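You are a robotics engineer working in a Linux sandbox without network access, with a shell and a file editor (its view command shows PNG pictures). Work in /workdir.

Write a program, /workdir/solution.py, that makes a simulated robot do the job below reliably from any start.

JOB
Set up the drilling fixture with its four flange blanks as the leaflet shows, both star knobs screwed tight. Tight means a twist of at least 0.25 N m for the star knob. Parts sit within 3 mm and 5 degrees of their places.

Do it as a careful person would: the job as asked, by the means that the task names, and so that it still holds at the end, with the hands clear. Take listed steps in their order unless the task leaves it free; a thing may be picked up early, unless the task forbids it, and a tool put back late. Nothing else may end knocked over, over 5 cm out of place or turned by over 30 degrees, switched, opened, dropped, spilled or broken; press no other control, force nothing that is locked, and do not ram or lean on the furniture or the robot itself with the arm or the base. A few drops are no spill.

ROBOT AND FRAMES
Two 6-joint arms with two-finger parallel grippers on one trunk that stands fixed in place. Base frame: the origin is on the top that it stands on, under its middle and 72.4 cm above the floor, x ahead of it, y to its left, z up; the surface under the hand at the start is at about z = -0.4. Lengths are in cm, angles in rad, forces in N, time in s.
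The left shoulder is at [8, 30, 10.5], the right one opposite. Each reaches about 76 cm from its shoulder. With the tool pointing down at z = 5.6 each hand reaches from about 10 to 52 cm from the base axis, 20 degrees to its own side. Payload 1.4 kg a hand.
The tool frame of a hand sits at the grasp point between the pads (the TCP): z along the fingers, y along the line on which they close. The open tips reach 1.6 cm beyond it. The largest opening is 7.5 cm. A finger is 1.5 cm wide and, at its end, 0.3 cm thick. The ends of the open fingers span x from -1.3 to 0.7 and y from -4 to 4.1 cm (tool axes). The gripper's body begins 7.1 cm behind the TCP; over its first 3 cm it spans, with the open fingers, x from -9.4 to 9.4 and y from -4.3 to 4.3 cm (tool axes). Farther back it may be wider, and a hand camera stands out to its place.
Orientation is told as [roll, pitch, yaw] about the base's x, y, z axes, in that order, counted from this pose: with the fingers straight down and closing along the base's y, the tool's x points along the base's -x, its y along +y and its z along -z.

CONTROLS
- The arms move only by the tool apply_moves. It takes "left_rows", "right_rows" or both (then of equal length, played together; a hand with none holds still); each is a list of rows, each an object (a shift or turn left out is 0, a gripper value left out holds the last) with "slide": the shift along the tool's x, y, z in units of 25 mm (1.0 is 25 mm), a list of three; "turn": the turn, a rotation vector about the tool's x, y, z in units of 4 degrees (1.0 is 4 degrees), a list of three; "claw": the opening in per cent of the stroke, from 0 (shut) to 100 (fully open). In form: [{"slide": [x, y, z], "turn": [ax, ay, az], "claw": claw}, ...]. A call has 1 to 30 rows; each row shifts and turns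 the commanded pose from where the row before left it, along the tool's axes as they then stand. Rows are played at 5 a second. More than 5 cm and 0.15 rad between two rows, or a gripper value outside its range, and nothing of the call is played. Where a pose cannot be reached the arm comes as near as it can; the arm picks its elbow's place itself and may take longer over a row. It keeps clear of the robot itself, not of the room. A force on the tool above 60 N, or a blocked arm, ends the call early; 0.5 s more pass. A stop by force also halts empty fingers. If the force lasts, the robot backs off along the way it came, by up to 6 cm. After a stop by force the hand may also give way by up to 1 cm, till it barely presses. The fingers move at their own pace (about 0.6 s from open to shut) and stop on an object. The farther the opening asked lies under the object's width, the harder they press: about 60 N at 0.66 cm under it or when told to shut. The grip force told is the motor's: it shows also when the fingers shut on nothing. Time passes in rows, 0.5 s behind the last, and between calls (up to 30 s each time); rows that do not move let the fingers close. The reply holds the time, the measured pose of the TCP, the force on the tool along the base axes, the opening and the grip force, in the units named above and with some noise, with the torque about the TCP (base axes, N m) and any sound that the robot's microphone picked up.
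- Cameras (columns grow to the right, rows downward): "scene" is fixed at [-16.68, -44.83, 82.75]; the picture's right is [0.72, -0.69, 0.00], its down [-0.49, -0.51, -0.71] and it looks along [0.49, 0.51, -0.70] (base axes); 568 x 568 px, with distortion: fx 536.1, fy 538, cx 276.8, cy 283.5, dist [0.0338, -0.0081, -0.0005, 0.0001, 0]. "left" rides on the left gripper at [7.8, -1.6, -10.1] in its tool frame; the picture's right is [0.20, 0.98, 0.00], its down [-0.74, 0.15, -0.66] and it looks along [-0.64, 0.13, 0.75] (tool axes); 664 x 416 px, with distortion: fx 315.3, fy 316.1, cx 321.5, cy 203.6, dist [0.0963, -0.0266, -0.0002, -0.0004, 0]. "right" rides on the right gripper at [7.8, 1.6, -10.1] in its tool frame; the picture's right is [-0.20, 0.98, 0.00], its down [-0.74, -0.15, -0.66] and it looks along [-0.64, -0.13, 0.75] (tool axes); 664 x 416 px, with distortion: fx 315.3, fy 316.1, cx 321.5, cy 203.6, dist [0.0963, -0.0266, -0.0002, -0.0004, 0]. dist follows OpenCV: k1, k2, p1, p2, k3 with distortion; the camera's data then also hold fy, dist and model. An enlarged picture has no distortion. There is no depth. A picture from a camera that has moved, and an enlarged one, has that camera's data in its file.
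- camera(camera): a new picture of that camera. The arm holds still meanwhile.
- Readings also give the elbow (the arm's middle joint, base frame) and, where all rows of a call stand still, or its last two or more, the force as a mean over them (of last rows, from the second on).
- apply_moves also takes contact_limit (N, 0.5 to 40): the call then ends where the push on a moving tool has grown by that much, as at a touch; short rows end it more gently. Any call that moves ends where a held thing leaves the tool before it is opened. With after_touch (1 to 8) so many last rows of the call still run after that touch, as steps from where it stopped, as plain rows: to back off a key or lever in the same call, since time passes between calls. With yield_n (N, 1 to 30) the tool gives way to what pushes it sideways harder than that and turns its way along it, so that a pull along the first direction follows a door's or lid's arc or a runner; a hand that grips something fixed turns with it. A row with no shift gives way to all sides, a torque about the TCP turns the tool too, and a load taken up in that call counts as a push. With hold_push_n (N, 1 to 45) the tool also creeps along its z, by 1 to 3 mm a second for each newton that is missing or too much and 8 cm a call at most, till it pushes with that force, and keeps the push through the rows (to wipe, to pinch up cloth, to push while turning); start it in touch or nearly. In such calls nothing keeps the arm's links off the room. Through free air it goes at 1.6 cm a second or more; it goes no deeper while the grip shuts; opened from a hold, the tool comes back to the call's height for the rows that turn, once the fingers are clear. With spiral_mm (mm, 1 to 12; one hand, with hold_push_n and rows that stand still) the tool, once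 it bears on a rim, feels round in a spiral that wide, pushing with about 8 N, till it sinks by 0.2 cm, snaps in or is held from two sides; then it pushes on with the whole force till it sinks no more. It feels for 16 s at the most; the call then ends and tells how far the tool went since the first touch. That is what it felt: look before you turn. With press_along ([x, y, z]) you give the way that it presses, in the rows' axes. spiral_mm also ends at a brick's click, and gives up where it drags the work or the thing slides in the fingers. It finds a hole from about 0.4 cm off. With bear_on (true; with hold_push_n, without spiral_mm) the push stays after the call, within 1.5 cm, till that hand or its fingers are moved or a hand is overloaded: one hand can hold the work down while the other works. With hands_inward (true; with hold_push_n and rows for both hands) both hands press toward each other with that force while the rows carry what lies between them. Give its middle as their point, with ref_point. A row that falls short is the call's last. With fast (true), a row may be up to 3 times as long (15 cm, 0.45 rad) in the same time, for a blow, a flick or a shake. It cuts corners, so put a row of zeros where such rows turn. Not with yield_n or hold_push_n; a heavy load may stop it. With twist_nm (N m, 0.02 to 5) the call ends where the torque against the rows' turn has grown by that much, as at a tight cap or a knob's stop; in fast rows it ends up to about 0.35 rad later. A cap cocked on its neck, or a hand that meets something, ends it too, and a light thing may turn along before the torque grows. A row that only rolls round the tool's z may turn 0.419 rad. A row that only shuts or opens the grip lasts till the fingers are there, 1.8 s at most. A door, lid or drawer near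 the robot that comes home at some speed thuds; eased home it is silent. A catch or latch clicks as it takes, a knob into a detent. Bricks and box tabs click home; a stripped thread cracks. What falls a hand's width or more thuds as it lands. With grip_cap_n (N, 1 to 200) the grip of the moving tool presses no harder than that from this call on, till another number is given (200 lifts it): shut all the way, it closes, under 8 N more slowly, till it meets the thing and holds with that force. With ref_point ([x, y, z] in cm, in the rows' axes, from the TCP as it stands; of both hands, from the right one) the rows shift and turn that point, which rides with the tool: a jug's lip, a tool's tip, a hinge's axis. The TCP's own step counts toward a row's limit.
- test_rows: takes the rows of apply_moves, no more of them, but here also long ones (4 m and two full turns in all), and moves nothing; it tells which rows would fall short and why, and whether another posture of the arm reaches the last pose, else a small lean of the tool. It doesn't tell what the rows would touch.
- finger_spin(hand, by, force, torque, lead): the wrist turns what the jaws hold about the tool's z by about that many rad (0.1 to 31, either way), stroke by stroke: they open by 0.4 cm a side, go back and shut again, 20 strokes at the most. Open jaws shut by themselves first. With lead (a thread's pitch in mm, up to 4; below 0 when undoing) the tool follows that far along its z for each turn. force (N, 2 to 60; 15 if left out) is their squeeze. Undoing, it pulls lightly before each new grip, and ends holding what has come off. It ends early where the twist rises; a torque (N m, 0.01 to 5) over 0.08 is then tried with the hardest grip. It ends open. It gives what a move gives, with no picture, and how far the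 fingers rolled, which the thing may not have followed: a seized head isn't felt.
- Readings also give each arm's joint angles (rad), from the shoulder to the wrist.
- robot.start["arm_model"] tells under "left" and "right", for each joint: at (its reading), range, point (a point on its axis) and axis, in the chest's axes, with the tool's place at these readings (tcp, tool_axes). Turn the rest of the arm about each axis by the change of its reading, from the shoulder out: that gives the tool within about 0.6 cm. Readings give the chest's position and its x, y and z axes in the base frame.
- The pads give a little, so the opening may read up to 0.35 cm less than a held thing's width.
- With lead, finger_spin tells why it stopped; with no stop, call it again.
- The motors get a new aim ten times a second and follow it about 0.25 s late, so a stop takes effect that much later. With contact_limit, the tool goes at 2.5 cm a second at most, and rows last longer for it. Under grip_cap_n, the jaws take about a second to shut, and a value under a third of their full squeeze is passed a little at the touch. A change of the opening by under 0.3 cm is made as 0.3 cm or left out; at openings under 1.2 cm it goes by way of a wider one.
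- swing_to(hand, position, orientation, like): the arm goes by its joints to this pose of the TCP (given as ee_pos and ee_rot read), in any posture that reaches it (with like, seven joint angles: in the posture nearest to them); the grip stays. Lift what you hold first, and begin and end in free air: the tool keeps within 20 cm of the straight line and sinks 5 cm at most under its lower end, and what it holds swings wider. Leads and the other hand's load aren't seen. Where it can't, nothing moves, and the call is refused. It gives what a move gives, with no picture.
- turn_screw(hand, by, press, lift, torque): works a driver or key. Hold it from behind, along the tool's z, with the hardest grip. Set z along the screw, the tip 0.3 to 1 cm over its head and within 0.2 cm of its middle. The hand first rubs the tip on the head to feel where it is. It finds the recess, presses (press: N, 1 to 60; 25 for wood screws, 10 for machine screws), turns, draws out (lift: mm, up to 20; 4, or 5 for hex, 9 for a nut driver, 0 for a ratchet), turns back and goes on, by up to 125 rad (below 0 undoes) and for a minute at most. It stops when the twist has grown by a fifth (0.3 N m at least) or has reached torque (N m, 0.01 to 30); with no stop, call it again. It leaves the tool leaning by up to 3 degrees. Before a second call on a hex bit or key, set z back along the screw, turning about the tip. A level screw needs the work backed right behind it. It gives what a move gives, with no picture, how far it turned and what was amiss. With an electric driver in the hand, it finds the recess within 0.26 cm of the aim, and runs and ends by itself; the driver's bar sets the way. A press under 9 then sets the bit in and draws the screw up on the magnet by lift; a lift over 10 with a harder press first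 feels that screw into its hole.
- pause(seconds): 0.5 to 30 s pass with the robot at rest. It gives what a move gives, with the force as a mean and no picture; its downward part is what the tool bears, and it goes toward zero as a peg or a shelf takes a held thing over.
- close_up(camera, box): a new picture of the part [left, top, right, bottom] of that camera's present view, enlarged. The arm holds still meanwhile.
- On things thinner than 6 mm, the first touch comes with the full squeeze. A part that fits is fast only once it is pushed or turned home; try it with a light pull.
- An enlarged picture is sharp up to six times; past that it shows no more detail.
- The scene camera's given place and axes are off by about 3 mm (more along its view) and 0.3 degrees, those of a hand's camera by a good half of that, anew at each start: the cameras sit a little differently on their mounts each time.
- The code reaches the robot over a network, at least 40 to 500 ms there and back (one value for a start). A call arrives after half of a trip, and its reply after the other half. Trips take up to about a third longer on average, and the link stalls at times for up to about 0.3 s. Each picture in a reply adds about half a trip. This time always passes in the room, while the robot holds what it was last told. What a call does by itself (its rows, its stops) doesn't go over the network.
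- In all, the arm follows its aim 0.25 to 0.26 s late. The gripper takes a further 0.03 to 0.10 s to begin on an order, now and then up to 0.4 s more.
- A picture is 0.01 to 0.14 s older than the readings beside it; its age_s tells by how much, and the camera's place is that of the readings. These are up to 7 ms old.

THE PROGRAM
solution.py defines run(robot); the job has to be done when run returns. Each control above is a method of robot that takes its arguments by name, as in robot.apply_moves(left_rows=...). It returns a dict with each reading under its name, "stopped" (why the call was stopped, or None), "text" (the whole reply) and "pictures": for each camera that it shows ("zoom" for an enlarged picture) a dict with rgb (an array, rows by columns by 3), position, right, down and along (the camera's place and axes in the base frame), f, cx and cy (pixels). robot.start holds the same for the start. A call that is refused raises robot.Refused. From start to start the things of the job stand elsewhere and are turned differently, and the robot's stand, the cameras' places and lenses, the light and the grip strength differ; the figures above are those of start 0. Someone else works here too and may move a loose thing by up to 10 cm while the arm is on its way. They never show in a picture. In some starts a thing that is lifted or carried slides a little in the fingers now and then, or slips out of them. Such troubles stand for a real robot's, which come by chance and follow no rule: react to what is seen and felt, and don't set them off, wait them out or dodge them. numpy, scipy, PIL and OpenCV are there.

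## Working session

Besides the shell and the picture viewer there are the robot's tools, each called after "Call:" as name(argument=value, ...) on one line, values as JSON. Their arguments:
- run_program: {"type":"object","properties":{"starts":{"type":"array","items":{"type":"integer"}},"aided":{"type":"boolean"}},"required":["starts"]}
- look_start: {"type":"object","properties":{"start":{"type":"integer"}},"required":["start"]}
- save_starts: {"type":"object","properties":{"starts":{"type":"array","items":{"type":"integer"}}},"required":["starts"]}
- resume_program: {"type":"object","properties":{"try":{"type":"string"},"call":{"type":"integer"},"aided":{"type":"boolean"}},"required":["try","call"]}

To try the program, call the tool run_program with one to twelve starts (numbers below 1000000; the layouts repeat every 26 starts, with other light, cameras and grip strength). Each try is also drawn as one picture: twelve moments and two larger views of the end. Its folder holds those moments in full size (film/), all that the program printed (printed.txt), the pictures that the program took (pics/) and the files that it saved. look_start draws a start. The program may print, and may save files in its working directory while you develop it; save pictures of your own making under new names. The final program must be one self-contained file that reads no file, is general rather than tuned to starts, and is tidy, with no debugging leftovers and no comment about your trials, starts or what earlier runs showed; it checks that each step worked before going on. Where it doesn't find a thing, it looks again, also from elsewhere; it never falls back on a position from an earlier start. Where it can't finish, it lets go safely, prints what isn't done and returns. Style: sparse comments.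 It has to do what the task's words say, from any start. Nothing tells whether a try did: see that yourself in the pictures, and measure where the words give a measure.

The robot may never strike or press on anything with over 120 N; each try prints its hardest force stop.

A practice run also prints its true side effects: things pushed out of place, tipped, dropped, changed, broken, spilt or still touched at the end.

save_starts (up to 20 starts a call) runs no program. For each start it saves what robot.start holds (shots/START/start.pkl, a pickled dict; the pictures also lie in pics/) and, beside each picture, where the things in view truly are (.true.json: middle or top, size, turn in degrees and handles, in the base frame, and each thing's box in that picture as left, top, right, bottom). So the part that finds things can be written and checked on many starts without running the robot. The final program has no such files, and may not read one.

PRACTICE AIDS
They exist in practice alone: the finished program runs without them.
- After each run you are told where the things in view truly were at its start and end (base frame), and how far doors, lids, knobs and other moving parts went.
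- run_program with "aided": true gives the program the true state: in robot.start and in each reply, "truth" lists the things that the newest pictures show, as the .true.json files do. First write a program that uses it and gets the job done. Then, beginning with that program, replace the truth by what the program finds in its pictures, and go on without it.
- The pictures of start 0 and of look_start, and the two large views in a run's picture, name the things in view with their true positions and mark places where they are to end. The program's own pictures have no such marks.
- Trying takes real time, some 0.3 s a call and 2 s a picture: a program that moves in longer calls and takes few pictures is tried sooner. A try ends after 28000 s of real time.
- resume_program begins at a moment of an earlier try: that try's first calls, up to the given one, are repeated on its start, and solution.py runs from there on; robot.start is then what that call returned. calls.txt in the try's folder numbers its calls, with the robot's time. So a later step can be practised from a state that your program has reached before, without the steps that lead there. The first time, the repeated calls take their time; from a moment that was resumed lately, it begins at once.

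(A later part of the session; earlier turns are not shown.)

```bash
cd /workdir && cat src/10_base.py src/60_arm.py
```

```text
"""Sets up the drilling fixture as its leaflet shows. Lengths are in cm, angles in rad."""
import contextlib
import copy
import functools
import itertools
from types import SimpleNamespace

import cv2
import numpy as np
from scipy import ndimage
from scipy.optimize import linear_sum_assignment
from scipy.spatial import ConvexHull
from scipy.spatial.distance import cdist
from scipy.spatial.transform import Rotation

PI = np.pi
DEG = PI / 180
EX, EY, EZ = np.eye(3)
norm = np.linalg.norm


# ---------------------------------------------------------------- geometry

def unit(v):
    v = np.asarray(v, float)
    return v / np.maximum(norm(v, axis=-1, keepdims=True), 1e-12)


def wrap(angle, period=2 * PI):
    return (angle + period / 2) % period - period / 2


def rot(vector):
    return cv2.Rodrigues(np.asarray(vector, float))[0]


def rotvec(R):
    return Rotation.from_matrix(R).as_rotvec()


def about(axis, angle):
    """Rotation matrices about the coordinate axis 0, 1 or 2 for any array of angles."""
    c, s = np.cos(angle), np.sin(angle)
    i, j = (axis + 1) % 3, (axis + 2) % 3
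    R = np.zeros(np.shape(angle) + (3, 3))
    R[..., axis, axis] = 1
    R[..., i, i] = R[..., j, j] = c
    R[..., j, i], R[..., i, j] = s, -s
    return R


def turn_onto(a, b):
    """The smallest rotation that takes direction a to direction b."""
    axis = np.cross(a, b)
    return rot(unit(axis) * np.arctan2(norm(axis), np.dot(a, b)))


def angle_between(a, b):
    return np.arctan2(norm(np.cross(a, b)), np.dot(a, b))


def frame(p=(0, 0, 0), R=np.eye(3)):
    p = np.asarray(p, float)
    T = np.zeros(np.broadcast_shapes(p.shape[:-1], R.shape[:-2]) + (4, 4))
    T[..., :3, :3], T[..., :3, 3], T[..., 3, 3] = R, p, 1
    return T


def inverse(T):
    R = np.swapaxes(T[..., :3, :3], -1, -2)
    return frame(-(R @ T[..., :3, 3:])[..., 0], R)


def apply(T, points):
    return np.asarray(points, float) @ T[:3, :3].T + T[:3, 3]


def shifted(T, by):
    return frame(T[..., :3, 3] + by, T[..., :3, :3])


def blend(A, B, s):
    R = A[:3, :3] @ rot(s * rotvec(A[:3, :3].T @ B[:3, :3]))
    return frame(A[:3, 3] + s * (B[:3, 3] - A[:3, 3]), R)


def difference(A, B):
    """Shift and turn that lead from pose A to pose B, in A's axes."""
    D = inverse(A) @ B
    return np.r_[D[:3, 3], rotvec(D[:3, :3])]


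def nudged(T, step):
    return T @ frame(step[:3], rot(step[3:6]))


class Arm:
    """Joint angles are those that the robot reads; poses are the true ones."""
    STROKE = 7.5
    FRICTION = np.array([0.007, 0.016, 0.015, 0.013, 0.014, 0.011])
    WORKING = np.array([0, 0.5, 1.4, 1.2, 0, 0])

    def __init__(self, rig, name):
        start = rig.robot.start
        self.rig, self.room, self.name, self.other = rig, rig.room, name, None
        self.nominal = Kinematics(start['arm_model'][name], start['chest position'])
        self.side = np.sign(self.nominal.base[1])
        self.q, self.heading = self.nominal.from_reading(start[name + '_joint angles']), np.zeros(6)
        self.read(start)
        self.calibration = Calibration(self.nominal, inverse(self.nominal.tool(self.q)) @ camera_pose(start['pictures'][name]))
        self.true = self.calibration.kinematics
        self.command, self.tracked = self.q, False
        self.lead = np.array([-self.FRICTION, self.FRICTION])
        self.bias = np.zeros(6)
        self.held, self.parked, self.failures = None, False, []
        self.rest = self.resting_postures()[0]

    def read(self, reply):
        q = self.nominal.from_reading(reply[self.name + '_joint angles'])
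        tool = self.nominal.tool(q)
        R = Rotation.from_euler('xyz', reply[self.name + '_ee_rot']).as_matrix() @ TOOL_DOWN
        off = np.r_[reply[self.name + '_ee_pos'] - tool[:3, 3], rotvec(R @ tool[:3, :3].T)]
        J = self.nominal.jacobian(q, tool[:3, 3])
        q = q + J.T @ np.linalg.solve(J @ J.T + np.diag([600] * 3 + [1] * 3), off)
        self.heading = np.clip(self.heading + (q - self.q) / 0.006, -1, 1)
        self.q, self.opening = q, reply[self.name + '_opening']

    def error(self, q, heading=np.zeros(6)):
        return self.calibration.error(self.calibration.causes(q, heading)) + self.bias

    def pose(self):
        return self.true.tool(self.q + self.error(self.q, self.heading))

    def solve(self, poses):
        """Rough joint angles for any array of poses, and their distance from the limits."""
        q, room = self.true.solve(poses)
        q = q - self.error(self.WORKING)
        bend = np.where(room < -0.15, room, q[..., 2] - Kinematics.FORE_BEND - 0.22)
        return q, np.minimum(np.minimum(q - self.true.low, self.true.high - q).min(-1), bend)

    def joints_for(self, pose):
        true = self.true.solve(pose)[0]
        q = true - self.error(self.q, self.heading)
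        return true - self.error(q, np.clip(self.heading + (q - self.q) / 0.006, -1, 1))

    def holds_on(self):
        return self.held is not None and self.opening > 0.4 * self.held.width

    def shape(self):
        beads_ = [hand_beads(self.opening)]
        return np.vstack(beads_ + ([carried(self.held.solid, self.held.pose)] if self.held else []))

    def spheres(self, q):
        links = self.true.links(q + self.error(self.WORKING))
        return np.concatenate([placed(T, shape) for T, shape in zip(links, LINKS + [HAND_ROUGHLY])], -2)

    def body_clearance(self, joints, shape, blocks, other=None):
        """How far the links stay from the blocks, and links and hand from the rest of the robot."""
        upper, fore, wrist, tool = self.true.links(joints + self.error(self.WORKING))
        links = np.concatenate([placed(upper, LINKS[0][-1:]), placed(fore, LINKS[1]), placed(wrist, LINKS[2])], -2)
        robot = np.vstack([POLE + [*self.room.origin, 0], self.other.spheres(self.other.rest if other is None else other)])
        own = clearance(placed(inverse(upper) @ tool, shape), UPPER_ARM) + 1.0
        outer = gap_between(np.concatenate([links, placed(tool, shape)], -2), robot) - 0.3
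        upper, _, _, tool = self.nominal.links(joints)
        as_read = np.minimum(clearance(placed(inverse(upper) @ tool, shape), UPPER_ARM), clearance(placed(tool, shape), ARM_BASES))
        return np.min([clearance(links, blocks), outer, own, as_read + 0.3], axis=0)

    def clearance(self, joints, shape, blocks, other=None):
        hand = placed(self.true.tool(joints + self.error(self.WORKING)), shape)
        return np.minimum(clearance(hand, blocks), self.body_clearance(joints, shape, blocks, other))

    def rows_to(self, path):
        rows, last = [], self.command
        for q in path:
            tools = self.nominal.tool(np.linspace(last, q, 6))
            moves = np.array([difference(a, b) for a, b in zip(tools, tools[1:])])
            count = int(5 * max(norm(moves[:, :3], axis=1).max() / 4.6, norm(moves[:, 3:], axis=1).max() / 0.14)) + 1
            between = np.linspace(last, q, count + 1)
            tools = self.nominal.tool(between)
            for a, b, end in zip(tools, tools[1:], between[1:]):
                d = difference(a, b)
                rows.append(({'slide': (d[:3] / 2.5).tolist(), 'turn': (d[3:] / DEG / 4).tolist()}, end))
            last = q
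        return rows

    def regain_track(self):
        """Rows are steps from the commanded pose, which a stop leaves unknown; this sets it anew."""
        q = np.clip(self.q - [0, 0.03, 0, 0, 0, 0], self.true.low + 0.02, self.true.high - 0.02)
        tool = self.nominal.tool(q)
        angles = Rotation.from_matrix(tool[:3, :3] @ TOOL_DOWN).as_euler('xyz')
        with contextlib.suppress(Trouble):
            if not self.rig.call('swing_to', hand=self.name, position=tool[:3, 3].tolist(), orientation=angles.tolist(),
                                 like=self.nominal.to_reading(q))['stopped']:
                self.command, self.tracked = q, True

    def play(self, path, opening=None, still=3, **options):
        """Commands the joints through the path; returns why the robot stopped early, if it did."""
        rows = self.rows_to([*path] + [path[-1]] * still)
        if opening is not None:
            rows[0][0]['claw'] = float(np.clip(100 * opening / self.STROKE, 0, 100))
        for first in range(0, len(rows), 30):
            batch, ends = zip(*rows[first:first + 30])
            reply = self.rig.call('apply_moves', **{self.name + '_rows': list(batch)}, **options)
            if reply['stopped']:
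                return reply['stopped']
            if 'out of reach' not in reply['text']:
                self.command = ends[-1]
        return None

    def led(self, path):
        """The commands that draw the joints along the path against their friction."""
        way = np.clip(np.diff(np.vstack([self.q, path]), axis=0) / 0.001, -1, 1)
        commands = path + self.lead.mean(0) + way * (self.lead[1] - self.lead[0]) / 2
        return np.clip(commands, self.true.low + 0.002, self.true.high - 0.002)

    def move(self, path, opening=None):
        """Takes the joints through free air, and learns from where they stop how far to lead them."""
        start, last = self.q, np.diff(np.vstack([self.q, path]), axis=0)[-1]
        stopped = self.play(self.led(np.array(path)), opening)
        if stopped or abs(self.q - path[-1]).max() > 0.05:
            self.tracked = False
            raise Trouble('the %s arm fell short (%s)' % (self.name, stopped))
        for j in np.flatnonzero(abs(last) > 0.001):
            share = 0.35 if abs(self.q[j] - start[j]) > 0.0015 else 0.7
            self.lead[int(last[j] > 0), j] += share * np.clip(path[-1][j] - self.q[j], -0.008, 0.008)
        self.lead = np.clip(self.lead, np.outer([-2.2, 0.2], self.FRICTION), np.outer([-0.2, 2.2], self.FRICTION))

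    def line(self, poses, step):
        path = []
        for a, b in zip([self.pose(), *poses], poses):
            d = difference(a, b)
            count = int(max(norm(d[:3]) / step, norm(d[3:]) / 0.12)) + 1
            path += [self.joints_for(blend(a, b, (k + 1) / count)) for k in range(count)]

    def glide(self, poses, step=1.0, free=True):
        """Takes the hand along straight lines through the poses."""
        path = self.line(poses, step)
        if free:
            self.move(path)
        elif stopped := self.play(self.led(path)):
            raise Trouble('the %s hand was held up (%s)' % (self.name, stopped))

    def settle(self, pose, allowed):
        self.glide([pose], 0.4)
        for _ in range(3):
            if norm(self.pose()[:3, 3] - pose[:3, 3]) > allowed:
                step = self.joints_for(pose) - self.q
                self.move([self.q + step * (abs(step) * [35, 35, 30, 22, 16, 4] > allowed / 2)])
        if norm(self.pose()[:3, 3] - pose[:3, 3]) > allowed + 0.35:
            raise Trouble('the %s hand does not get there' % self.name)

    def grip(self, opening, **options):
        self.play([self.q + self.lead.mean(0)], opening, **options)

    def route(self, goal, shape):
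        """Joint waypoints to the goal that keep clear of everything."""
        blocks = self.room.blocks()
        ends = np.array([self.q, goal])
        tips = self.true.tool(ends)[:, :3, 3]
        allowed = self.clearance(ends, shape, blocks, self.other.q) - 0.1

        @functools.lru_cache(None)
        def is_free(a, b):
            joints = np.linspace(a, b, int(abs(np.subtract(a, b)) @ [22, 22, 16, 10, 8, 6]) + 3)[1:]
            away = cdist(self.true.tool(joints)[:, :3, 3], tips)
            needed = np.minimum((allowed + 0.15 * away).min(1), 2.0)
            return (self.clearance(joints, shape, blocks, self.other.q) >= needed).all()

        def retreats(q):
            raised = [q + [0, -up, fold, 0, 0, 0] for up, fold in
                      ((0, 0), (0.12, 0), (0.25, 0), (0.4, 0), (0.1, -0.3), (0.45, 0.3), (0.8, 0.6))]
            raised.append([q[0], -0.1, 1.4, 1.3, 0, q[5]])
            return [tuple(q)] + [tuple(np.clip(r, self.true.low + 0.03, self.true.high - 0.03)) for r in raised[1:]
                                 if r[2] > 0.5]

        paths = [(tuple(self.q), a, b, tuple(goal)) for a in retreats(self.q) for b in retreats(goal)]
        for path in sorted(paths, key=lambda p: abs(np.diff(p, axis=0)).max(1).sum()):
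            if all(is_free(a, b) for a, b in zip(path, path[1:])):
                return np.array([b for a, b in zip(path[:2], path[1:3]) if a != b and b != path[3]] + [goal])
        raise Trouble('no free way for the %s arm' % self.name)

    def travel(self, goal, opening=None):
        self.parked = False
        if not self.tracked:
            self.regain_track()
        shape = self.shape() if opening is None else np.vstack([self.shape(), hand_beads(opening)])
        path = self.route(goal, shape)
        before = np.vstack([self.q, path])[-2]
        easing = goal + (before - goal) * min(0.5, 0.03 / max(abs(before - goal).max(), 1e-6))
        self.bias = np.zeros(6)
        self.move(np.vstack([path[:-1], easing, goal]), opening)

    def resting_postures(self):
        """Postures out of the way, those that hide the least of the table first."""
        spots = np.array([(x, y, 0) for x in range(8, 60, 4) for y in range(-62, 63, 4)], float)
        weights = np.exp(-((spots[:, 0] - 35) / 22) ** 2 - (spots[:, 1] / 45) ** 2)
        eye = self.rig.scene.pose[:3, 3]

        def cost(q):
            spheres = self.spheres(q)
            offsets = spheres[:, :3] - eye
            hidden = (norm(offsets, axis=1) ** 2 - (unit(spots - eye) @ offsets.T) ** 2 < spheres[:, 3] ** 2).any(1)
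            return weights @ hidden + 3 * abs(q[0])

        return sorted((np.array([self.side * yaw, shoulder, 1.55 - shoulder, 1.3, 0, 0])
                       for yaw in (0.9, 1.3, 1.7, 2.1) for shoulder in (-0.3, 0.3)), key=cost)

    def park(self):
        self.travel(self.rest)
        self.parked = True

    def viewpoints(self, point, near, far, count=300):
        """Postures from which the hand camera looks down at the point."""
        rng = self.rig.random
        bearing = np.arctan2(*(point - self.true.base)[1::-1])
        pitch, swing, roll = rng.uniform([-0.75, -0.5, -1.9], [0.45, 0.5, 1.9], (count, 3)).T
        R = about(2, bearing) @ about(1, pitch) @ about(0, swing) @ about(2, roll) @ TOOL_DOWN
        mount = self.calibration.mount
        sight = mount[:3, :3] @ unit([0, -0.33, 1])
        aims = mount[:3, 3] + rng.uniform(near, far, (count, 1)) * sight
        joints, room = self.solve(frame(point - (R @ aims[..., None])[..., 0], R))
        joints = joints[(room > 0.06) & ((R @ sight)[:, 2] < -0.62)]
        return joints[self.clearance(joints, self.shape(), self.room.blocks() + [slab(400, 400, -9, 4.5)]) > 2]

    def masked(self, view):
        for piece in finger_pieces(self.opening):
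            view.hide(apply(view.pose @ inverse(self.calibration.mount), piece))
        self.rig.mask_robot(view, [self.other])
        return view

    def outlook(self, q):
        """What the hand camera would have in view in a posture."""
        view = blank_view(self.rig.robot.start['pictures'][self.name])
        view.pose = self.true.tool(q + self.error(q)) @ self.calibration.mount
        return self.masked(view)

    def look(self, point=None, radius=0):
        """A picture of all that the hand camera sees, or of the surroundings of a point."""
        return self.masked(self.rig.picture(self.name, self.pose() @ self.calibration.mount, point, radius))

    def calibrate_mount(self, views):
        lines = [(np.array(line) + [0, self.opening / 2, 0]) * [1, side, 1] for line in FINGER_RIDGES for side in (1, -1)]
        ridges, mount = Ridges(lines, 0.2), self.calibration.given_mount
        views = [View(view.rgb, view.f, view.centre, mount) for view in views]
        fit = fit_edges(lambda x: [(view, nudged(mount, x), ridges, np.eye(4), ()) for view in views],
                        Calibration.SIGMA[3:9], 6)
        if fit.score > 0.5:
            self.calibration.add_mount(fit)

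    def sight_plate(self, view, learn=True):
        """Corrects the view and the calibration by the plate that it shows."""
        things = fixture(self.room.plate)
        covers = self.room.fitted + ([Thing(self.held.kind, self.pose() @ self.held.pose)] if self.held else [])
        doubt = np.sqrt(np.diag(self.calibration.doubt(self.q)))
        camera = turned_onto(view, things) if doubt[3:].max() > 0.8 * DEG else view.pose
        span = view.f * np.clip(2.5 * doubt[3:].max(), 0.012, 0.025)
        fit = fit_edges(lambda x: staged(view, nudged(camera, x), things, covers), 5 * doubt, span)
        if fit.score < 0.45 or fit.count < 25:
            return None
        view.pose = nudged(camera, fit.x)
        if learn:
            self.calibration.add(self.q, self.heading, view.pose, fit.spread)
            self.bias = np.zeros(6)
        camera, scatter = self.pose() @ self.calibration.mount, 4 * Calibration.SCATTER
        step = scatter @ np.linalg.solve(scatter + fit.spread / 4, difference(camera, view.pose))
        J = self.true.jacobian(self.q + self.error(self.q, self.heading), camera[:3, 3])
        self.bias = self.bias + np.linalg.solve(J, np.kron(np.eye(2), camera[:3, :3]) @ step)
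        return fit

    def calibrate(self):
        views = []
        choices = list(self.viewpoints(self.room.plate[:3, 3], 22, 44, 600)[:120])
        for _ in range(12):
            if len(views) == 6 or not choices:
                break
            gains = [np.linalg.slogdet(self.calibration.doubt(q))[1] - 0.5 * abs(q - self.q).max() for q in choices]
            with contextlib.suppress(Trouble):
                self.travel(choices.pop(int(np.argmax(gains))), self.STROKE)
                view = self.look()
                if self.sight_plate(view):
                    views.append(view)
        if len(views) < 3:
            raise Trouble('the %s hand camera cannot make out the plate' % self.name)
        self.calibrate_mount(views[:3])
        return views


class Rig:
    def __init__(self, robot):
        self.robot, self.room, self.random = robot, Room(), np.random.default_rng(0)
        self.scene = blank_view(robot.start['pictures']['scene'])
        self.arms = [Arm(self, 'left'), Arm(self, 'right')]
        self.arms[0].other, self.arms[1].other = self.arms[::-1]

    def call(self, control, **arguments):
        try:
            reply = getattr(self.robot, control)(**arguments)
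        except self.robot.Refused as refusal:
            raise Trouble('%s was refused: %s' % (control, refusal))
        for arm in self.arms:
            if arm.name + '_ee_pos' in reply:
                arm.read(reply)
            if reply.get('stopped') or arm.name + ' hand out of reach' in reply.get('text', ''):
                arm.command, arm.tracked = arm.q, False
        return reply

    def picture(self, camera, pose, point=None, radius=0):
        whole = self.robot.start['pictures'][camera]
        size = np.array(whole['rgb'].shape[1::-1], float)
        box = np.r_[0, 0, size]
        if point is not None:
            local = apply(inverse(pose), point)
            half = np.minimum(max(whole['f'] * radius / max(local[2], 1), size[0] / 12), size / 2)
            middle = np.clip([whole['cx'], whole['cy']] + whole['f'] * local[:2] / max(local[2], 1), half, size - half)
            box = np.r_[np.ceil(middle - half), np.floor(middle + half)]
        zoom = self.call('close_up', camera=camera, box=box.tolist())['pictures']['zoom']
        return View(zoom['rgb'], zoom['f'], (zoom['cx'], zoom['cy']), pose)

    def mask_robot(self, view, arms):
        spheres = np.vstack([POLE + [*self.room.origin, 0]] + [arm.spheres(arm.q) for arm in arms])
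        for centre, radius in zip(spheres[:, :3], spheres[:, 3] + 0.7):
            view.hide(centre + circle(radius, 0, 9)[0] @ turn_onto(EZ, unit(centre - view.pose[:3, 3])).T)

    def overlook(self, point=None, radius=0):
        view = self.picture('scene', self.scene.pose, point, radius)
        self.mask_robot(view, self.arms)
        return view

    def use(self, arm):
        if not arm.other.parked:
            arm.other.park()
```

```bash
cd /workdir && cat src/80_plan.py src/20_kin.py src/25_clear.py src/35_parts.py
```

```text
# ---------------------------------------------------------------- planning

# Width between the fingers, lowest height on the part that they may reach, greatest lean, price.
GRIPS = {'pin': [(3.1, 1.52, 140, 0), (1.54, 2.5, 30, 8)], 'ball': [(2.2, 1.6, 110, 0)], 'puck': [(2.6, 2.2, 140, 0)],
         'spring': [(1.8, 1.5, 110, 0)], 'flange': [(3.2, 1.15, 45, 0), (5.2, 0.15, 140, 4)],
         'clamp': [(2.6, 0.7, 45, 0), (2.6, 1.25, 30, 4)], 'washer': [(2.5, 0.1, 110, 0)], 'knob': [(3.85, 1.05, 140, 0)]}
LAYING_TILTS = {'pin': (0, 51), 'ball': (0, 96), 'puck': (0, 90), 'spring': (0, 90), 'flange': (0, 90, 132),
                'clamp': (0,), 'washer': (0,), 'knob': (0, 48, 90)}
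TIP_CORNERS = np.array([(0.57, 0, 1.6), (-0.57, 0, 1.6)])
NEVER, RELAY_PRICE = 1e4, 10


def upright(pose):
    return frame(pose[:3, 3], turn_onto(pose[:3, 2], EZ) @ pose[:3, :3])


@functools.lru_cache(None)
def holds(kind, awkward=False):
    """The ways to hold a part: its poses in the tool's frame, the widths and the prices.

    Awkward holds, canted or off the middle, serve where a part is too near or too far for the others.
    """
    found = []
    cants = np.arange(-0.5, 0.51, 0.125) if awkward else [0]
    offsets = (-4.5, -2.5, 0, 2.5, 4.5) if awkward and kind == 'clamp' else [0]
    for (width, floor, most, price), lean, cant, offset in itertools.product(
            GRIPS[kind][:1] if awkward else GRIPS[kind], np.arange(-135, 136, 7.5), cants, offsets):
        if abs(lean) <= (53 if awkward else most):
            R = about(1, PI + lean * DEG)
            pad = np.array([0.2 * np.sin(lean * DEG) - 0.15, 0, 1.15])
            pivot = pad + (0.55 - max(0.4, ((pad - TIP_CORNERS) @ R[:, 2]).max())) * R[:, 2]
            pose = frame(pivot, R @ about(0, cant)) @ frame([offset, 0, -floor - 0.55])
            found.append((pose, width, price + min(abs(lean - 4) / 28, 1.8) ** 2 + 25 * abs(cant) ** 0.7 + 1.5 * abs(offset)))
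    return tuple(np.array(column) for column in zip(*found))


def spins(kind, pose):
    """The poses that are as good as this one by the part's symmetry."""
    if kind == 'clamp':
        return pose @ frame(R=about(2, np.array([0, PI])))
    if kind == 'knob':
        return pose @ frame(R=about(2, np.arange(22.5, 360, 45) * DEG))
    level = unit(np.cross(EZ, pose[:3, 2]) + 1e-6 * np.cross(pose[:3, 2], EX))
    R = np.array([np.cross(level, pose[:3, 2]), level, pose[:3, 2]]).T
    return frame(pose[:3, 3], R @ about(2, np.arange(0, 360, 15) * DEG))


class Site:
    """A pose in which a part lies or is to lie; the hand comes down on it from 'rise' above."""

    def __init__(self, kind, pose, thing=None):
        self.kind, self.pose, self.thing = kind, pose, thing
        self.rise = apply(pose, SOLIDS[kind].hull)[:, 2].max() - self.centre()[2] + 2.0

    def centre(self):
        return apply(self.pose, SOLIDS[self.kind].middle)

    def poses(self):
        return spins(self.kind, self.pose)

    def surcharged(self, prices):
        return prices


def way_out(tools):
    """The steepest direction in which open fingers can leave what lies between them."""
    return unit(EZ - tools[..., :3, 1] * tools[..., 2:3, 1])


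def crowding(spheres, blocks):
    """For each set of spheres, a price for how near it comes to the blocks."""
    low, high = spheres[..., :3].min((0, 1)), spheres[..., :3].max((0, 1))
    price = np.zeros(len(spheres))
    for block in blocks:
        centre, extent = block.pose[:3, 3], abs(block.pose[:3, :3]) @ block.half[[0, -2, -1]]
        if (centre + extent + 4 > low).all() and (centre - extent - 4 < high).all():
            near = (abs(spheres[..., :3] - centre) < extent + spheres[..., 3:] + 1.2).all(-1)
            gaps = np.full(near.shape, 1.2)
            gaps[near] = block.distance(spheres[near][:, :3]) - spheres[near][:, 3]
            gap = np.minimum(gaps.min(1), 1.2)
            price += 1.5 * (1.2 - gap) ** 2 + 150 * np.maximum(-gap, 0) + NEVER * (gap < -0.4)
    return price


def wary_hand(opening):
    """The hand with a margin that grows away from the fingertips."""
    spheres = hand_beads(opening)
    spheres[:, 3] += 0.045 * norm(spheres[:, [0, 2]] - [0, 1.6], axis=1)
    return spheres


def price_approach(arm, tools, widths, rise, blocks):
    """For each tool pose, the price of coming straight down onto it."""
    path = shifted(tools[:, None], np.array([0, 0.3, 0.6, 1])[:, None] * rise * way_out(tools)[:, None])
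    joints, room = arm.solve(path)
    room = (room + [0, 0.005, 0.01, 0.02]).min(1)
    price = np.where(room > 0.05, (np.maximum(0.25 - room, 0) / 0.11) ** 2 + 0.15 * (joints[:, 0, 4:] ** 2).sum(1), NEVER)
    sight = beads(*np.outer([0.25, 0.8], arm.calibration.mount[:3, 3] - EZ) + EZ, 0.7, 6)
    for width in set(widths):
        some = np.flatnonzero((price < NEVER) & (widths == width))
        if len(some):
            price[some] += crowding(placed(path[some], wary_hand(width + 1.0)).reshape(len(some), -1, 4), blocks)
            some = some[price[some] < NEVER]
        if len(some):
            price[some] += np.minimum(crowding(placed(path[some], sight).reshape(len(some), -1, 4), blocks), 2.5)
            gap = arm.body_clearance(joints[some][:, [0, 2, 3]], hand_beads(width + 1.0), blocks).min(1)
            price[some] += 3 * np.maximum(2.3 - gap, 0) ** 3 + NEVER * (gap < 0.1)
    for failed in arm.failures:
        price += 10 * np.exp(-(norm(tools[:, :3, 3] - failed[:3, 3], axis=1) / 3) ** 2 -
                             norm(tools[:, :3, :3] - failed[:3, :3], axis=(1, 2)) ** 2 / 0.4)
    return price


def price_site(arm, site, hold_poses, widths):
    """For each way to hold the part, the least price of the site and the tool pose that has it."""
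    tools = site.poses()[None] @ inverse(hold_poses)[:, None]
    prices = np.full(tools.shape[:2], NEVER)
    sensible = (tools[..., 2, 2] < -0.35) & (abs(tools[..., 2, 1]) < 0.73)
    blocks = arm.room.blocks(without=[site.thing])
    prices[sensible] = price_approach(arm, tools[sensible], np.broadcast_to(widths[:, None], prices.shape)[sensible],
                                      site.rise, blocks) + 20 * tools[sensible][:, 2, 1] ** 2
    prices = site.surcharged(prices)
    return prices.min(1), tools[np.arange(len(tools)), prices.argmin(1)]


def cheapest(*moves):
    return min(moves, key=lambda move: move.price)


class Planner:
    """Finds the cheapest ways to carry parts between sites in the room as it is now."""

    def __init__(self, rig, awkward=False):
        self.rig, self.room, self.awkward = rig, rig.room, awkward
        self.priced = functools.lru_cache(None)(lambda arm, site: price_site(arm, site, *holds(site.kind, awkward)[:2]))

    def carry(self, source, target):
        poses, widths, prices = holds(source.kind, self.awkward)
        best = SimpleNamespace(price=NEVER)
        for arm in self.rig.arms:
            taking, tools = self.priced(arm, source)
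            some = np.argsort(prices + taking)[:min(50, (taking < 100).sum())]
            if len(some):
                total = (prices + taking)[some] + price_site(arm, target, poses[some], widths[some])[0]
                k = some[total.argmin()]
                if total.min() < best.price:
                    best = SimpleNamespace(price=total.min(), arm=arm, source=source, target=target,
                                           hold=poses[k], width=widths[k], tool=tools[k])
        return best

    def free_sites(self, kind, tilts, count):
        """Poses on the bare table between the arms' bases and the furniture."""
        room, rng, solid = self.room, self.rig.random, SOLIDS[kind]
        corners = np.array([arm.true.base for arm in self.rig.arms] + [*apply(room.plate, [(-32, 4, 0), (32, 4, 0)])])
        spots = rng.dirichlet([0.8] * 4, 20 * count) @ corners * [1, 1, 0] + (room.level + 0.5) * EZ
        gaps = clearance(np.c_[spots, np.full(len(spots), solid.reach)][:, None], room.blocks()[1:], 5.0)
        reach = cdist(spots[:, :2], corners[:2, :2])
        merits = gaps + rng.uniform(0, 3, len(gaps)) - 0.4 * np.maximum(18 - reach.min(1), 0)
        merits -= (np.arange(len(gaps)) % 3 > 0) * 0.3 * np.maximum(reach.max(1) - 46, 0)
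        sites = []
        for spot_, tilt in zip(spots[np.argsort(-merits)[:count]], itertools.cycle(tilts)):
            R = about(2, rng.uniform(0, 2 * PI)) @ about(0, tilt * DEG)
            sites.append(Site(kind, frame(spot_ - R @ solid.middle * [1, 1, 0] - (solid.hull @ R[2]).min() * EZ, R)))
        return sites

    def relay(self, source, seats, then):
        """The move to a place on the table from which the part is easier to fit."""
        tilt = angle_between(source.pose[:3, 2], EZ) / DEG
        tilts = [t for t in LAYING_TILTS[source.kind] if tilt - 105 < t < tilt + 20 or t == 51]
        best = SimpleNamespace(price=NEVER)
        for site in self.free_sites(source.kind, tilts, 24 * len(tilts)):
            move = self.carry(source, site)
            if move.price < best.price - 2:
                onward = min(then.carry(seat, site).price for seat in seats)
                hope = 60 - 20 * site.pose[2, 2] + 0.2 * norm(site.centre() - seats[0].centre())
                move.price += min(onward, hope) + 4 * (site.kind == 'pin' and site.pose[2, 2] > 0.9)
                best = cheapest(best, move)
        best.price += RELAY_PRICE
        return best


# ---------------------------------------------------------------- kinematics

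TOOL_DOWN = np.diag([-1.0, 1.0, -1.0])
MOVING_JOINTS = [0, 1, 3, 4, 5, 6]


class Kinematics:
    """One arm, with joints counted as base yaw, three pitches, wrist swing and wrist roll."""
    SHOULDER, UPPER, FORE, FORE_BEND, WRIST = 2.0, 26.402, 25.223, 0.2402, 7.40
    TCP = np.array([4.41, 0.0, 16.63])

    def __init__(self, model, chest):
        axes = np.array(model['axis'])
        self.base = np.array([*model['point'][0][:2], model['point'][1][2]]) + np.round(chest, 1)
        self.sign = np.array([np.sign(axes[0, 2]), 1, 1, 1, -np.sign(axes[0, 2]), -np.sign(axes[0, 2])])
        self.zero = np.array([0, 0, 0, 0, PI / 2, 0])
        ends = np.array([self.from_reading(end) for end in np.array(model['range']).T])
        self.low, self.high = ends.min(0), ends.max(0)

    def from_reading(self, angles):
        return (np.asarray(angles)[MOVING_JOINTS] - self.zero) * self.sign

    def to_reading(self, q):
        return np.insert(q * self.sign + self.zero, 2, 0.0).tolist()

    def links(self, q):
        """Frames of the upper arm, the forearm, the wrist and the tool."""
        q = np.asarray(q, float)
        yaw = about(2, q[..., 0])
        upper = frame(self.base + self.SHOULDER * yaw[..., 0], yaw @ about(1, q[..., 1]))
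        fore = frame(upper[..., :3, 3] + self.UPPER * upper[..., :3, 2],
                     yaw @ about(1, q[..., 1] + q[..., 2] - self.FORE_BEND))
        wrist = frame(fore[..., :3, 3] + self.FORE * fore[..., :3, 2],
                      yaw @ about(1, q[..., 1:4].sum(-1) - PI))
        R = wrist[..., :3, :3] @ about(0, q[..., 4]) @ about(2, q[..., 5]) @ TOOL_DOWN
        tool = frame(wrist[..., :3, 3] - self.WRIST * wrist[..., :3, 2] + R @ self.TCP, R)
        return upper, fore, wrist, tool

    def tool(self, q):
        return self.links(q)[3]

    def axes(self, q):
        """A point on each joint's axis, and the axis."""
        upper, fore, wrist, tool = self.links(q)
        centre = wrist[:3, 3] - self.WRIST * wrist[:3, 2]
        points = np.array([self.base, upper[:3, 3], fore[:3, 3], wrist[:3, 3], centre, centre])
        return points, np.array([EZ, upper[:3, 1], upper[:3, 1], upper[:3, 1], wrist[:3, 0], -tool[:3, 2]])

    def jacobian(self, q, point):
        points, axes = self.axes(q)
        return np.hstack([np.cross(axes, point - points), axes]).T

    def weight_torques(self, q):
        upper, fore, wrist, tool = self.links(q)
        points, axes = self.axes(q)
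        centres = [apply(upper, (0, 0, 13)), apply(fore, (0, 0, 13)), apply(wrist, (2, 0, -5)),
                   apply(tool, (-4.41, 0, -13)), apply(tool, (-3.9, 0, -7))]
        arms = np.array(centres)[:, None] - points
        moments = np.tril(arms[..., 0] * axes[:, 1] - arms[..., 1] * axes[:, 0], 1)
        return 0.0981 * np.array([1.3, 1.0, 0.45, 0.35, 0.7]) @ moments

    def solve(self, T):
        """Joint angles for tool poses, and how far they stay from their limits (below 0: out of reach)."""
        R = T[..., :3, :3]
        w = T[..., :3, 3] - R @ self.TCP - self.base
        yaw = np.arctan2(w[..., 1], w[..., 0])
        M = about(2, -yaw) @ R @ TOOL_DOWN
        pitch = np.arctan2(M[..., 0, 2], M[..., 2, 2])
        swing = -np.arcsin(np.clip(M[..., 1, 2], -1, 1))
        roll = np.arctan2(M[..., 1, 0], M[..., 1, 1])
        r = np.hypot(w[..., 0], w[..., 1]) - self.SHOULDER + self.WRIST * np.sin(pitch)
        z = w[..., 2] + self.WRIST * np.cos(pitch)
        cosine = (r * r + z * z - self.UPPER ** 2 - self.FORE ** 2) / (2 * self.UPPER * self.FORE)
        bend = np.arccos(np.clip(cosine, -1, 1))
        upper = np.arctan2(r, z) - np.arctan2(self.FORE * np.sin(bend), self.UPPER + self.FORE * np.cos(bend))
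        fore = bend + self.FORE_BEND
        q = np.stack([yaw, upper, fore, pitch + PI - upper - fore, swing, roll], -1)
        room = np.minimum(q - self.low, self.high - q).min(-1)
        return q, np.minimum(room, bend - 0.2 - np.maximum(cosine - 1, 0))


# ---------------------------------------------------------------- clearance

def beads(a, b, radius, count):
    return np.c_[np.linspace(a, b, count), np.full(count, radius)]


FINGER_SECTIONS = [(1.6, -0.7, 0.3), (0.8, -1.3, 0.42), (0, -1.9, 0.56), (-1.1, -2.8, 0.75), (-2.6, -4.3, 1.35),
                   (-4.1, -5.9, 2.0), (-5.1, -9.5, 2.4)]
FINGER = np.vstack([beads((0.6, y, z), (rear, y, z), 0, int(2.2 - rear / 1.4))
                    for z, rear, thickness in FINGER_SECTIONS for y in (0, thickness)])
PALM = np.vstack([beads((x, -3.1, -7.4), (x, 3.1, -7.4), 1.45, 4) for x in (-0.7, -4.5, -8.4)] +
                 [beads((-4.41, 0, -11), (-4.41, 0, -17), 3.2, 3), beads((0, 0, -10.5), (5, 0, -10.5), 1.6, 3),
                  beads((7.9, -1.6, -10.6), (7.9, 1.6, -10.6), 1.85, 2)])
LINKS = [np.vstack([beads((0, 0, 0), (0, 0, 22), 4.2, 6), [0, 0, 26.4, 5.2]]),
         np.vstack([[-5, 0, 5, 5], beads((-4.5, 0, 8), (0, 0, 25.2), 3.8, 6)]),
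         np.array([[0, 0, -3, 3.6], [4.5, 0, -3, 3.2], [6.5, 0, -7.4, 3.9]])]
HAND_ROUGHLY = np.array([[-4.4, 0, -14, 4], [-4.4, 0, -6.5, 7.8], [0, 0, -1.5, 5.6], [2, 0, -11, 2.5], [7, 0, -10.6, 3.8]])
FINGER_RIDGES = [[(0.57, 0.26, 1.6), (0.59, 0.73, -1.11), (0.62, 1.74, -3.6)],
                 [(0.57, 0.26, 1.6), (0.57, 0, 1.6), (-0.57, 0, 1.6), (-2.32, 0, -0.6), (-4.64, 0.2, -3)]]


def finger_pieces(opening):
    """Corners of convex pieces that cover the fingers and the gripper's body."""
    sections = [(1.7, -0.62, 0.33), (-1.1, -2.9, 0.84), (-4.6, -6.5, 2.45), (-7, -9.5, 2.6)]
    corners = np.array([[(x, y + opening / 2, z) for x in (0.68, rear) for y in (-0.07, thickness)]
                        for z, rear, thickness in sections])
    pieces = [np.vstack(pair) * [1, side, 1] for pair in zip(corners, corners[1:]) for side in (1, -1)]
    return pieces + [np.array(list(itertools.product((1, -9), (-6, 6), (-5.5, -8))))]


def carried(solid, pose):
    hull = solid.hull[::len(solid.hull) // 24 + 1]
    return placed(pose, np.c_[hull, np.zeros(len(hull))])


def hand_beads(opening):
    finger = FINGER + [0, opening / 2, 0, 0]
    return np.vstack([finger, finger * [1, -1, 1, 1], PALM])


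def placed(T, spheres):
    """Spheres (x, y, z, radius) carried along by any array of poses."""
    centres = spheres[:, :3] @ np.swapaxes(T[..., :3, :3], -1, -2) + T[..., None, :3, 3]
    return np.concatenate([centres, np.broadcast_to(spheres[:, 3:], centres.shape[:-1] + (1,))], -1)


class Block:
    """A box with three half sides, or a cylinder with a radius and a half height."""

    def __init__(self, pose, half):
        self.pose, self.half, self.reach = pose, np.array(half, float), norm(half)

    def moved(self, T):
        return Block(T @ self.pose, self.half)

    def distance(self, points):
        p = (points - self.pose[:3, 3]) @ self.pose[:3, :3]
        if len(self.half) == 2:
            p = np.stack([np.hypot(p[..., 0], p[..., 1]), p[..., 2]], -1)
        beyond = abs(p) - self.half
        return norm(np.maximum(beyond, 0), axis=-1) + np.minimum(beyond.max(-1), 0)


def column(radius, low, high, at=(0, 0)):
    return Block(frame([*at, (low + high) / 2]), (radius, (high - low) / 2))


def slab(length, width, low, high, at=(0, 0)):
    return Block(frame([*at, (low + high) / 2]), (length / 2, width / 2, (high - low) / 2))


def clearance(spheres, blocks, enough=4.0):
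    """For each set of spheres, its least distance from the blocks."""
    flat = spheres.reshape(-1, 4)
    gaps = np.full(len(flat), enough)
    for block in blocks:
        offset = flat[:, :3] - block.pose[:3, 3]
        near = np.einsum('ij,ij->i', offset, offset) < (block.reach + enough + flat[:, 3]) ** 2
        gaps[near] = np.minimum(gaps[near], block.distance(flat[near, :3]) - flat[near, 3])
    return gaps.reshape(spheres.shape[:-1]).min(-1)


def gap_between(spheres, others):
    apart = cdist(spheres.reshape(-1, 4)[:, :3], others[:, :3]) - others[:, 3]
    return (apart.min(1).reshape(spheres.shape[:-1]) - spheres[..., 3]).min(-1)


UPPER_ARM = [slab(8.2, 5.4, 0, 30), Block(frame(R=about(0, PI / 2)), (4.4, 3.3))]
ARM_BASES = [slab(9.2, width, -1, top, (6, y)) for width, top in ((22, 2), (18.8, 6.3)) for y in (30, -30)]
POLE = np.vstack([[0, 0, 3, 6], beads((0, 0, 8), (-15.6, 0, 55), 3.4, 17), beads((-15.6, 0, 57), (-11, 0, 66), 6.5, 3)])
STAND = [column(5.6, -1, 9), slab(9, 22, -1, 1, (5.2, 30)), slab(9, 22, -1, 1, (5.2, -30)),
         slab(7.6, 9, 0, 9, (6, 30)), slab(7.6, 9, 0, 9, (6, -30))]


def star(tip, valley):
    share = np.array([-0.12, 0.12, 0.3, 0.5, 0.7])
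    radii = np.tile([tip, tip, valley + 0.09, valley, valley + 0.09], 8)
    a = ((np.arange(8)[:, None] + share) * PI / 4).ravel()
    return np.c_[radii * np.cos(a), radii * np.sin(a)]


RIM = 1
SHANK = [(0, 0), (0.45, 0, RIM), (0.595, 0.28), (0.595, 1.4, RIM)]
SOLIDS = {
    'pin': Solid(Turned(SHANK + [(1.595, 1.4, RIM), (1.595, 2.4, RIM), (0.775, 2.4, RIM), (0.775, 3.35),
                                 (0.575, 3.7, RIM), (0, 3.7)])),
    'ball': Solid(Turned(SHANK + [(1.095, 1.4, RIM), (1.095, 2.6, RIM), (0.4, 2.6, RIM), (0.4, 3.6), (0, 3.6)]),
                  Sphere(0.885, 4.3)),
    'puck': Solid(Turned(SHANK + [(1.295, 1.4, RIM), (1.295, 3.82), (1.235, 3.9, RIM), (0, 3.9)])),
    'spring': Solid(Turned([(0.59, 0), (0.91, 0.08, RIM), (0.91, 2.9), (0.865, 3.04, RIM), (0.59, 3.01, RIM)]),
                    spacing=0.15),
    'flange': Solid(Turned([(0.8, 0), (2.6, 0.06, RIM), (2.6, 0.9), (2.53, 0.99, RIM), (1.6, 1.06, RIM), (1.6, 2.1),
                            (1.52, 2.19, RIM), (0.87, 2.2, RIM)]), spacing=0.25),
    'washer': Solid(Turned([(0.53, 0), (1.24, 0.05, RIM), (1.24, 0.7), (1.18, 0.79, RIM), (0.63, 0.8, RIM)]),
                    spacing=0.15),
    'knob': Solid(Prism(star(2.05, 1.7), 1.0, 2.28, [(0, 0, 0.545)]),
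                  Turned([(0.5, 0), (1.095, 0, RIM), (1.095, 1.0), (0.5, 1.0)]), spacing=0.15),
    'clamp': Solid(Prism(rectangle(12, 2.6), 0.6, 1.9, [(0, 0, 0.555)]), spacing=0.3),
}

PLATE_SIZE, PLATE_HEIGHT, STUD_HEIGHT = (25.02, 17.02), 2.2, 6.97
PIN_HOLES = [(x, y) for x in (-7, 7) for y in (4.5, -4.5)]
BALL_HOLE, PUCK_HOLE = (0, -4.5), (0, 4.5)
HOLES = PIN_HOLES + [BALL_HOLE, PUCK_HOLE]
STUDS = [(-7, 0), (7, 0)]
STUD = Solid(Turned([(0, 0), (0.485, 0, RIM), (0.485, STUD_HEIGHT - 0.15), (0.42, STUD_HEIGHT, RIM), (0, STUD_HEIGHT)]),
             spacing=0.4)
PLATE = Solid(Prism(rectangle(*PLATE_SIZE), -PLATE_HEIGHT, 0, [(x, y, 0.595) for x, y in HOLES]), spacing=0.6)
PLATE.blocks.append(slab(31, 3, -PLATE_HEIGHT, -0.3))
LUG = np.array(list(itertools.product((12.5, 15.1), (-1.3, 1.3), (-PLATE_HEIGHT, -1.1))))
LEAFLET = Solid(Prism(rectangle(42, 29.7) + [0, 14.85], -0.05, 0), spacing=1.0)
LEAFLET.blocks = [slab(44, 31, -1, 0.7, (0, 15.5)), slab(44, 18, -9, 0, (0, 15)), slab(44, 8, -22, 0, (0, 15))]
BOARDS = [(Solid(Prism(rectangle(19.05, 12), 0, 1.98), spacing=0.6), -1),
          (Solid(Prism(rectangle(14, 9.6), 0, 1.2), spacing=0.6), 1)]
```

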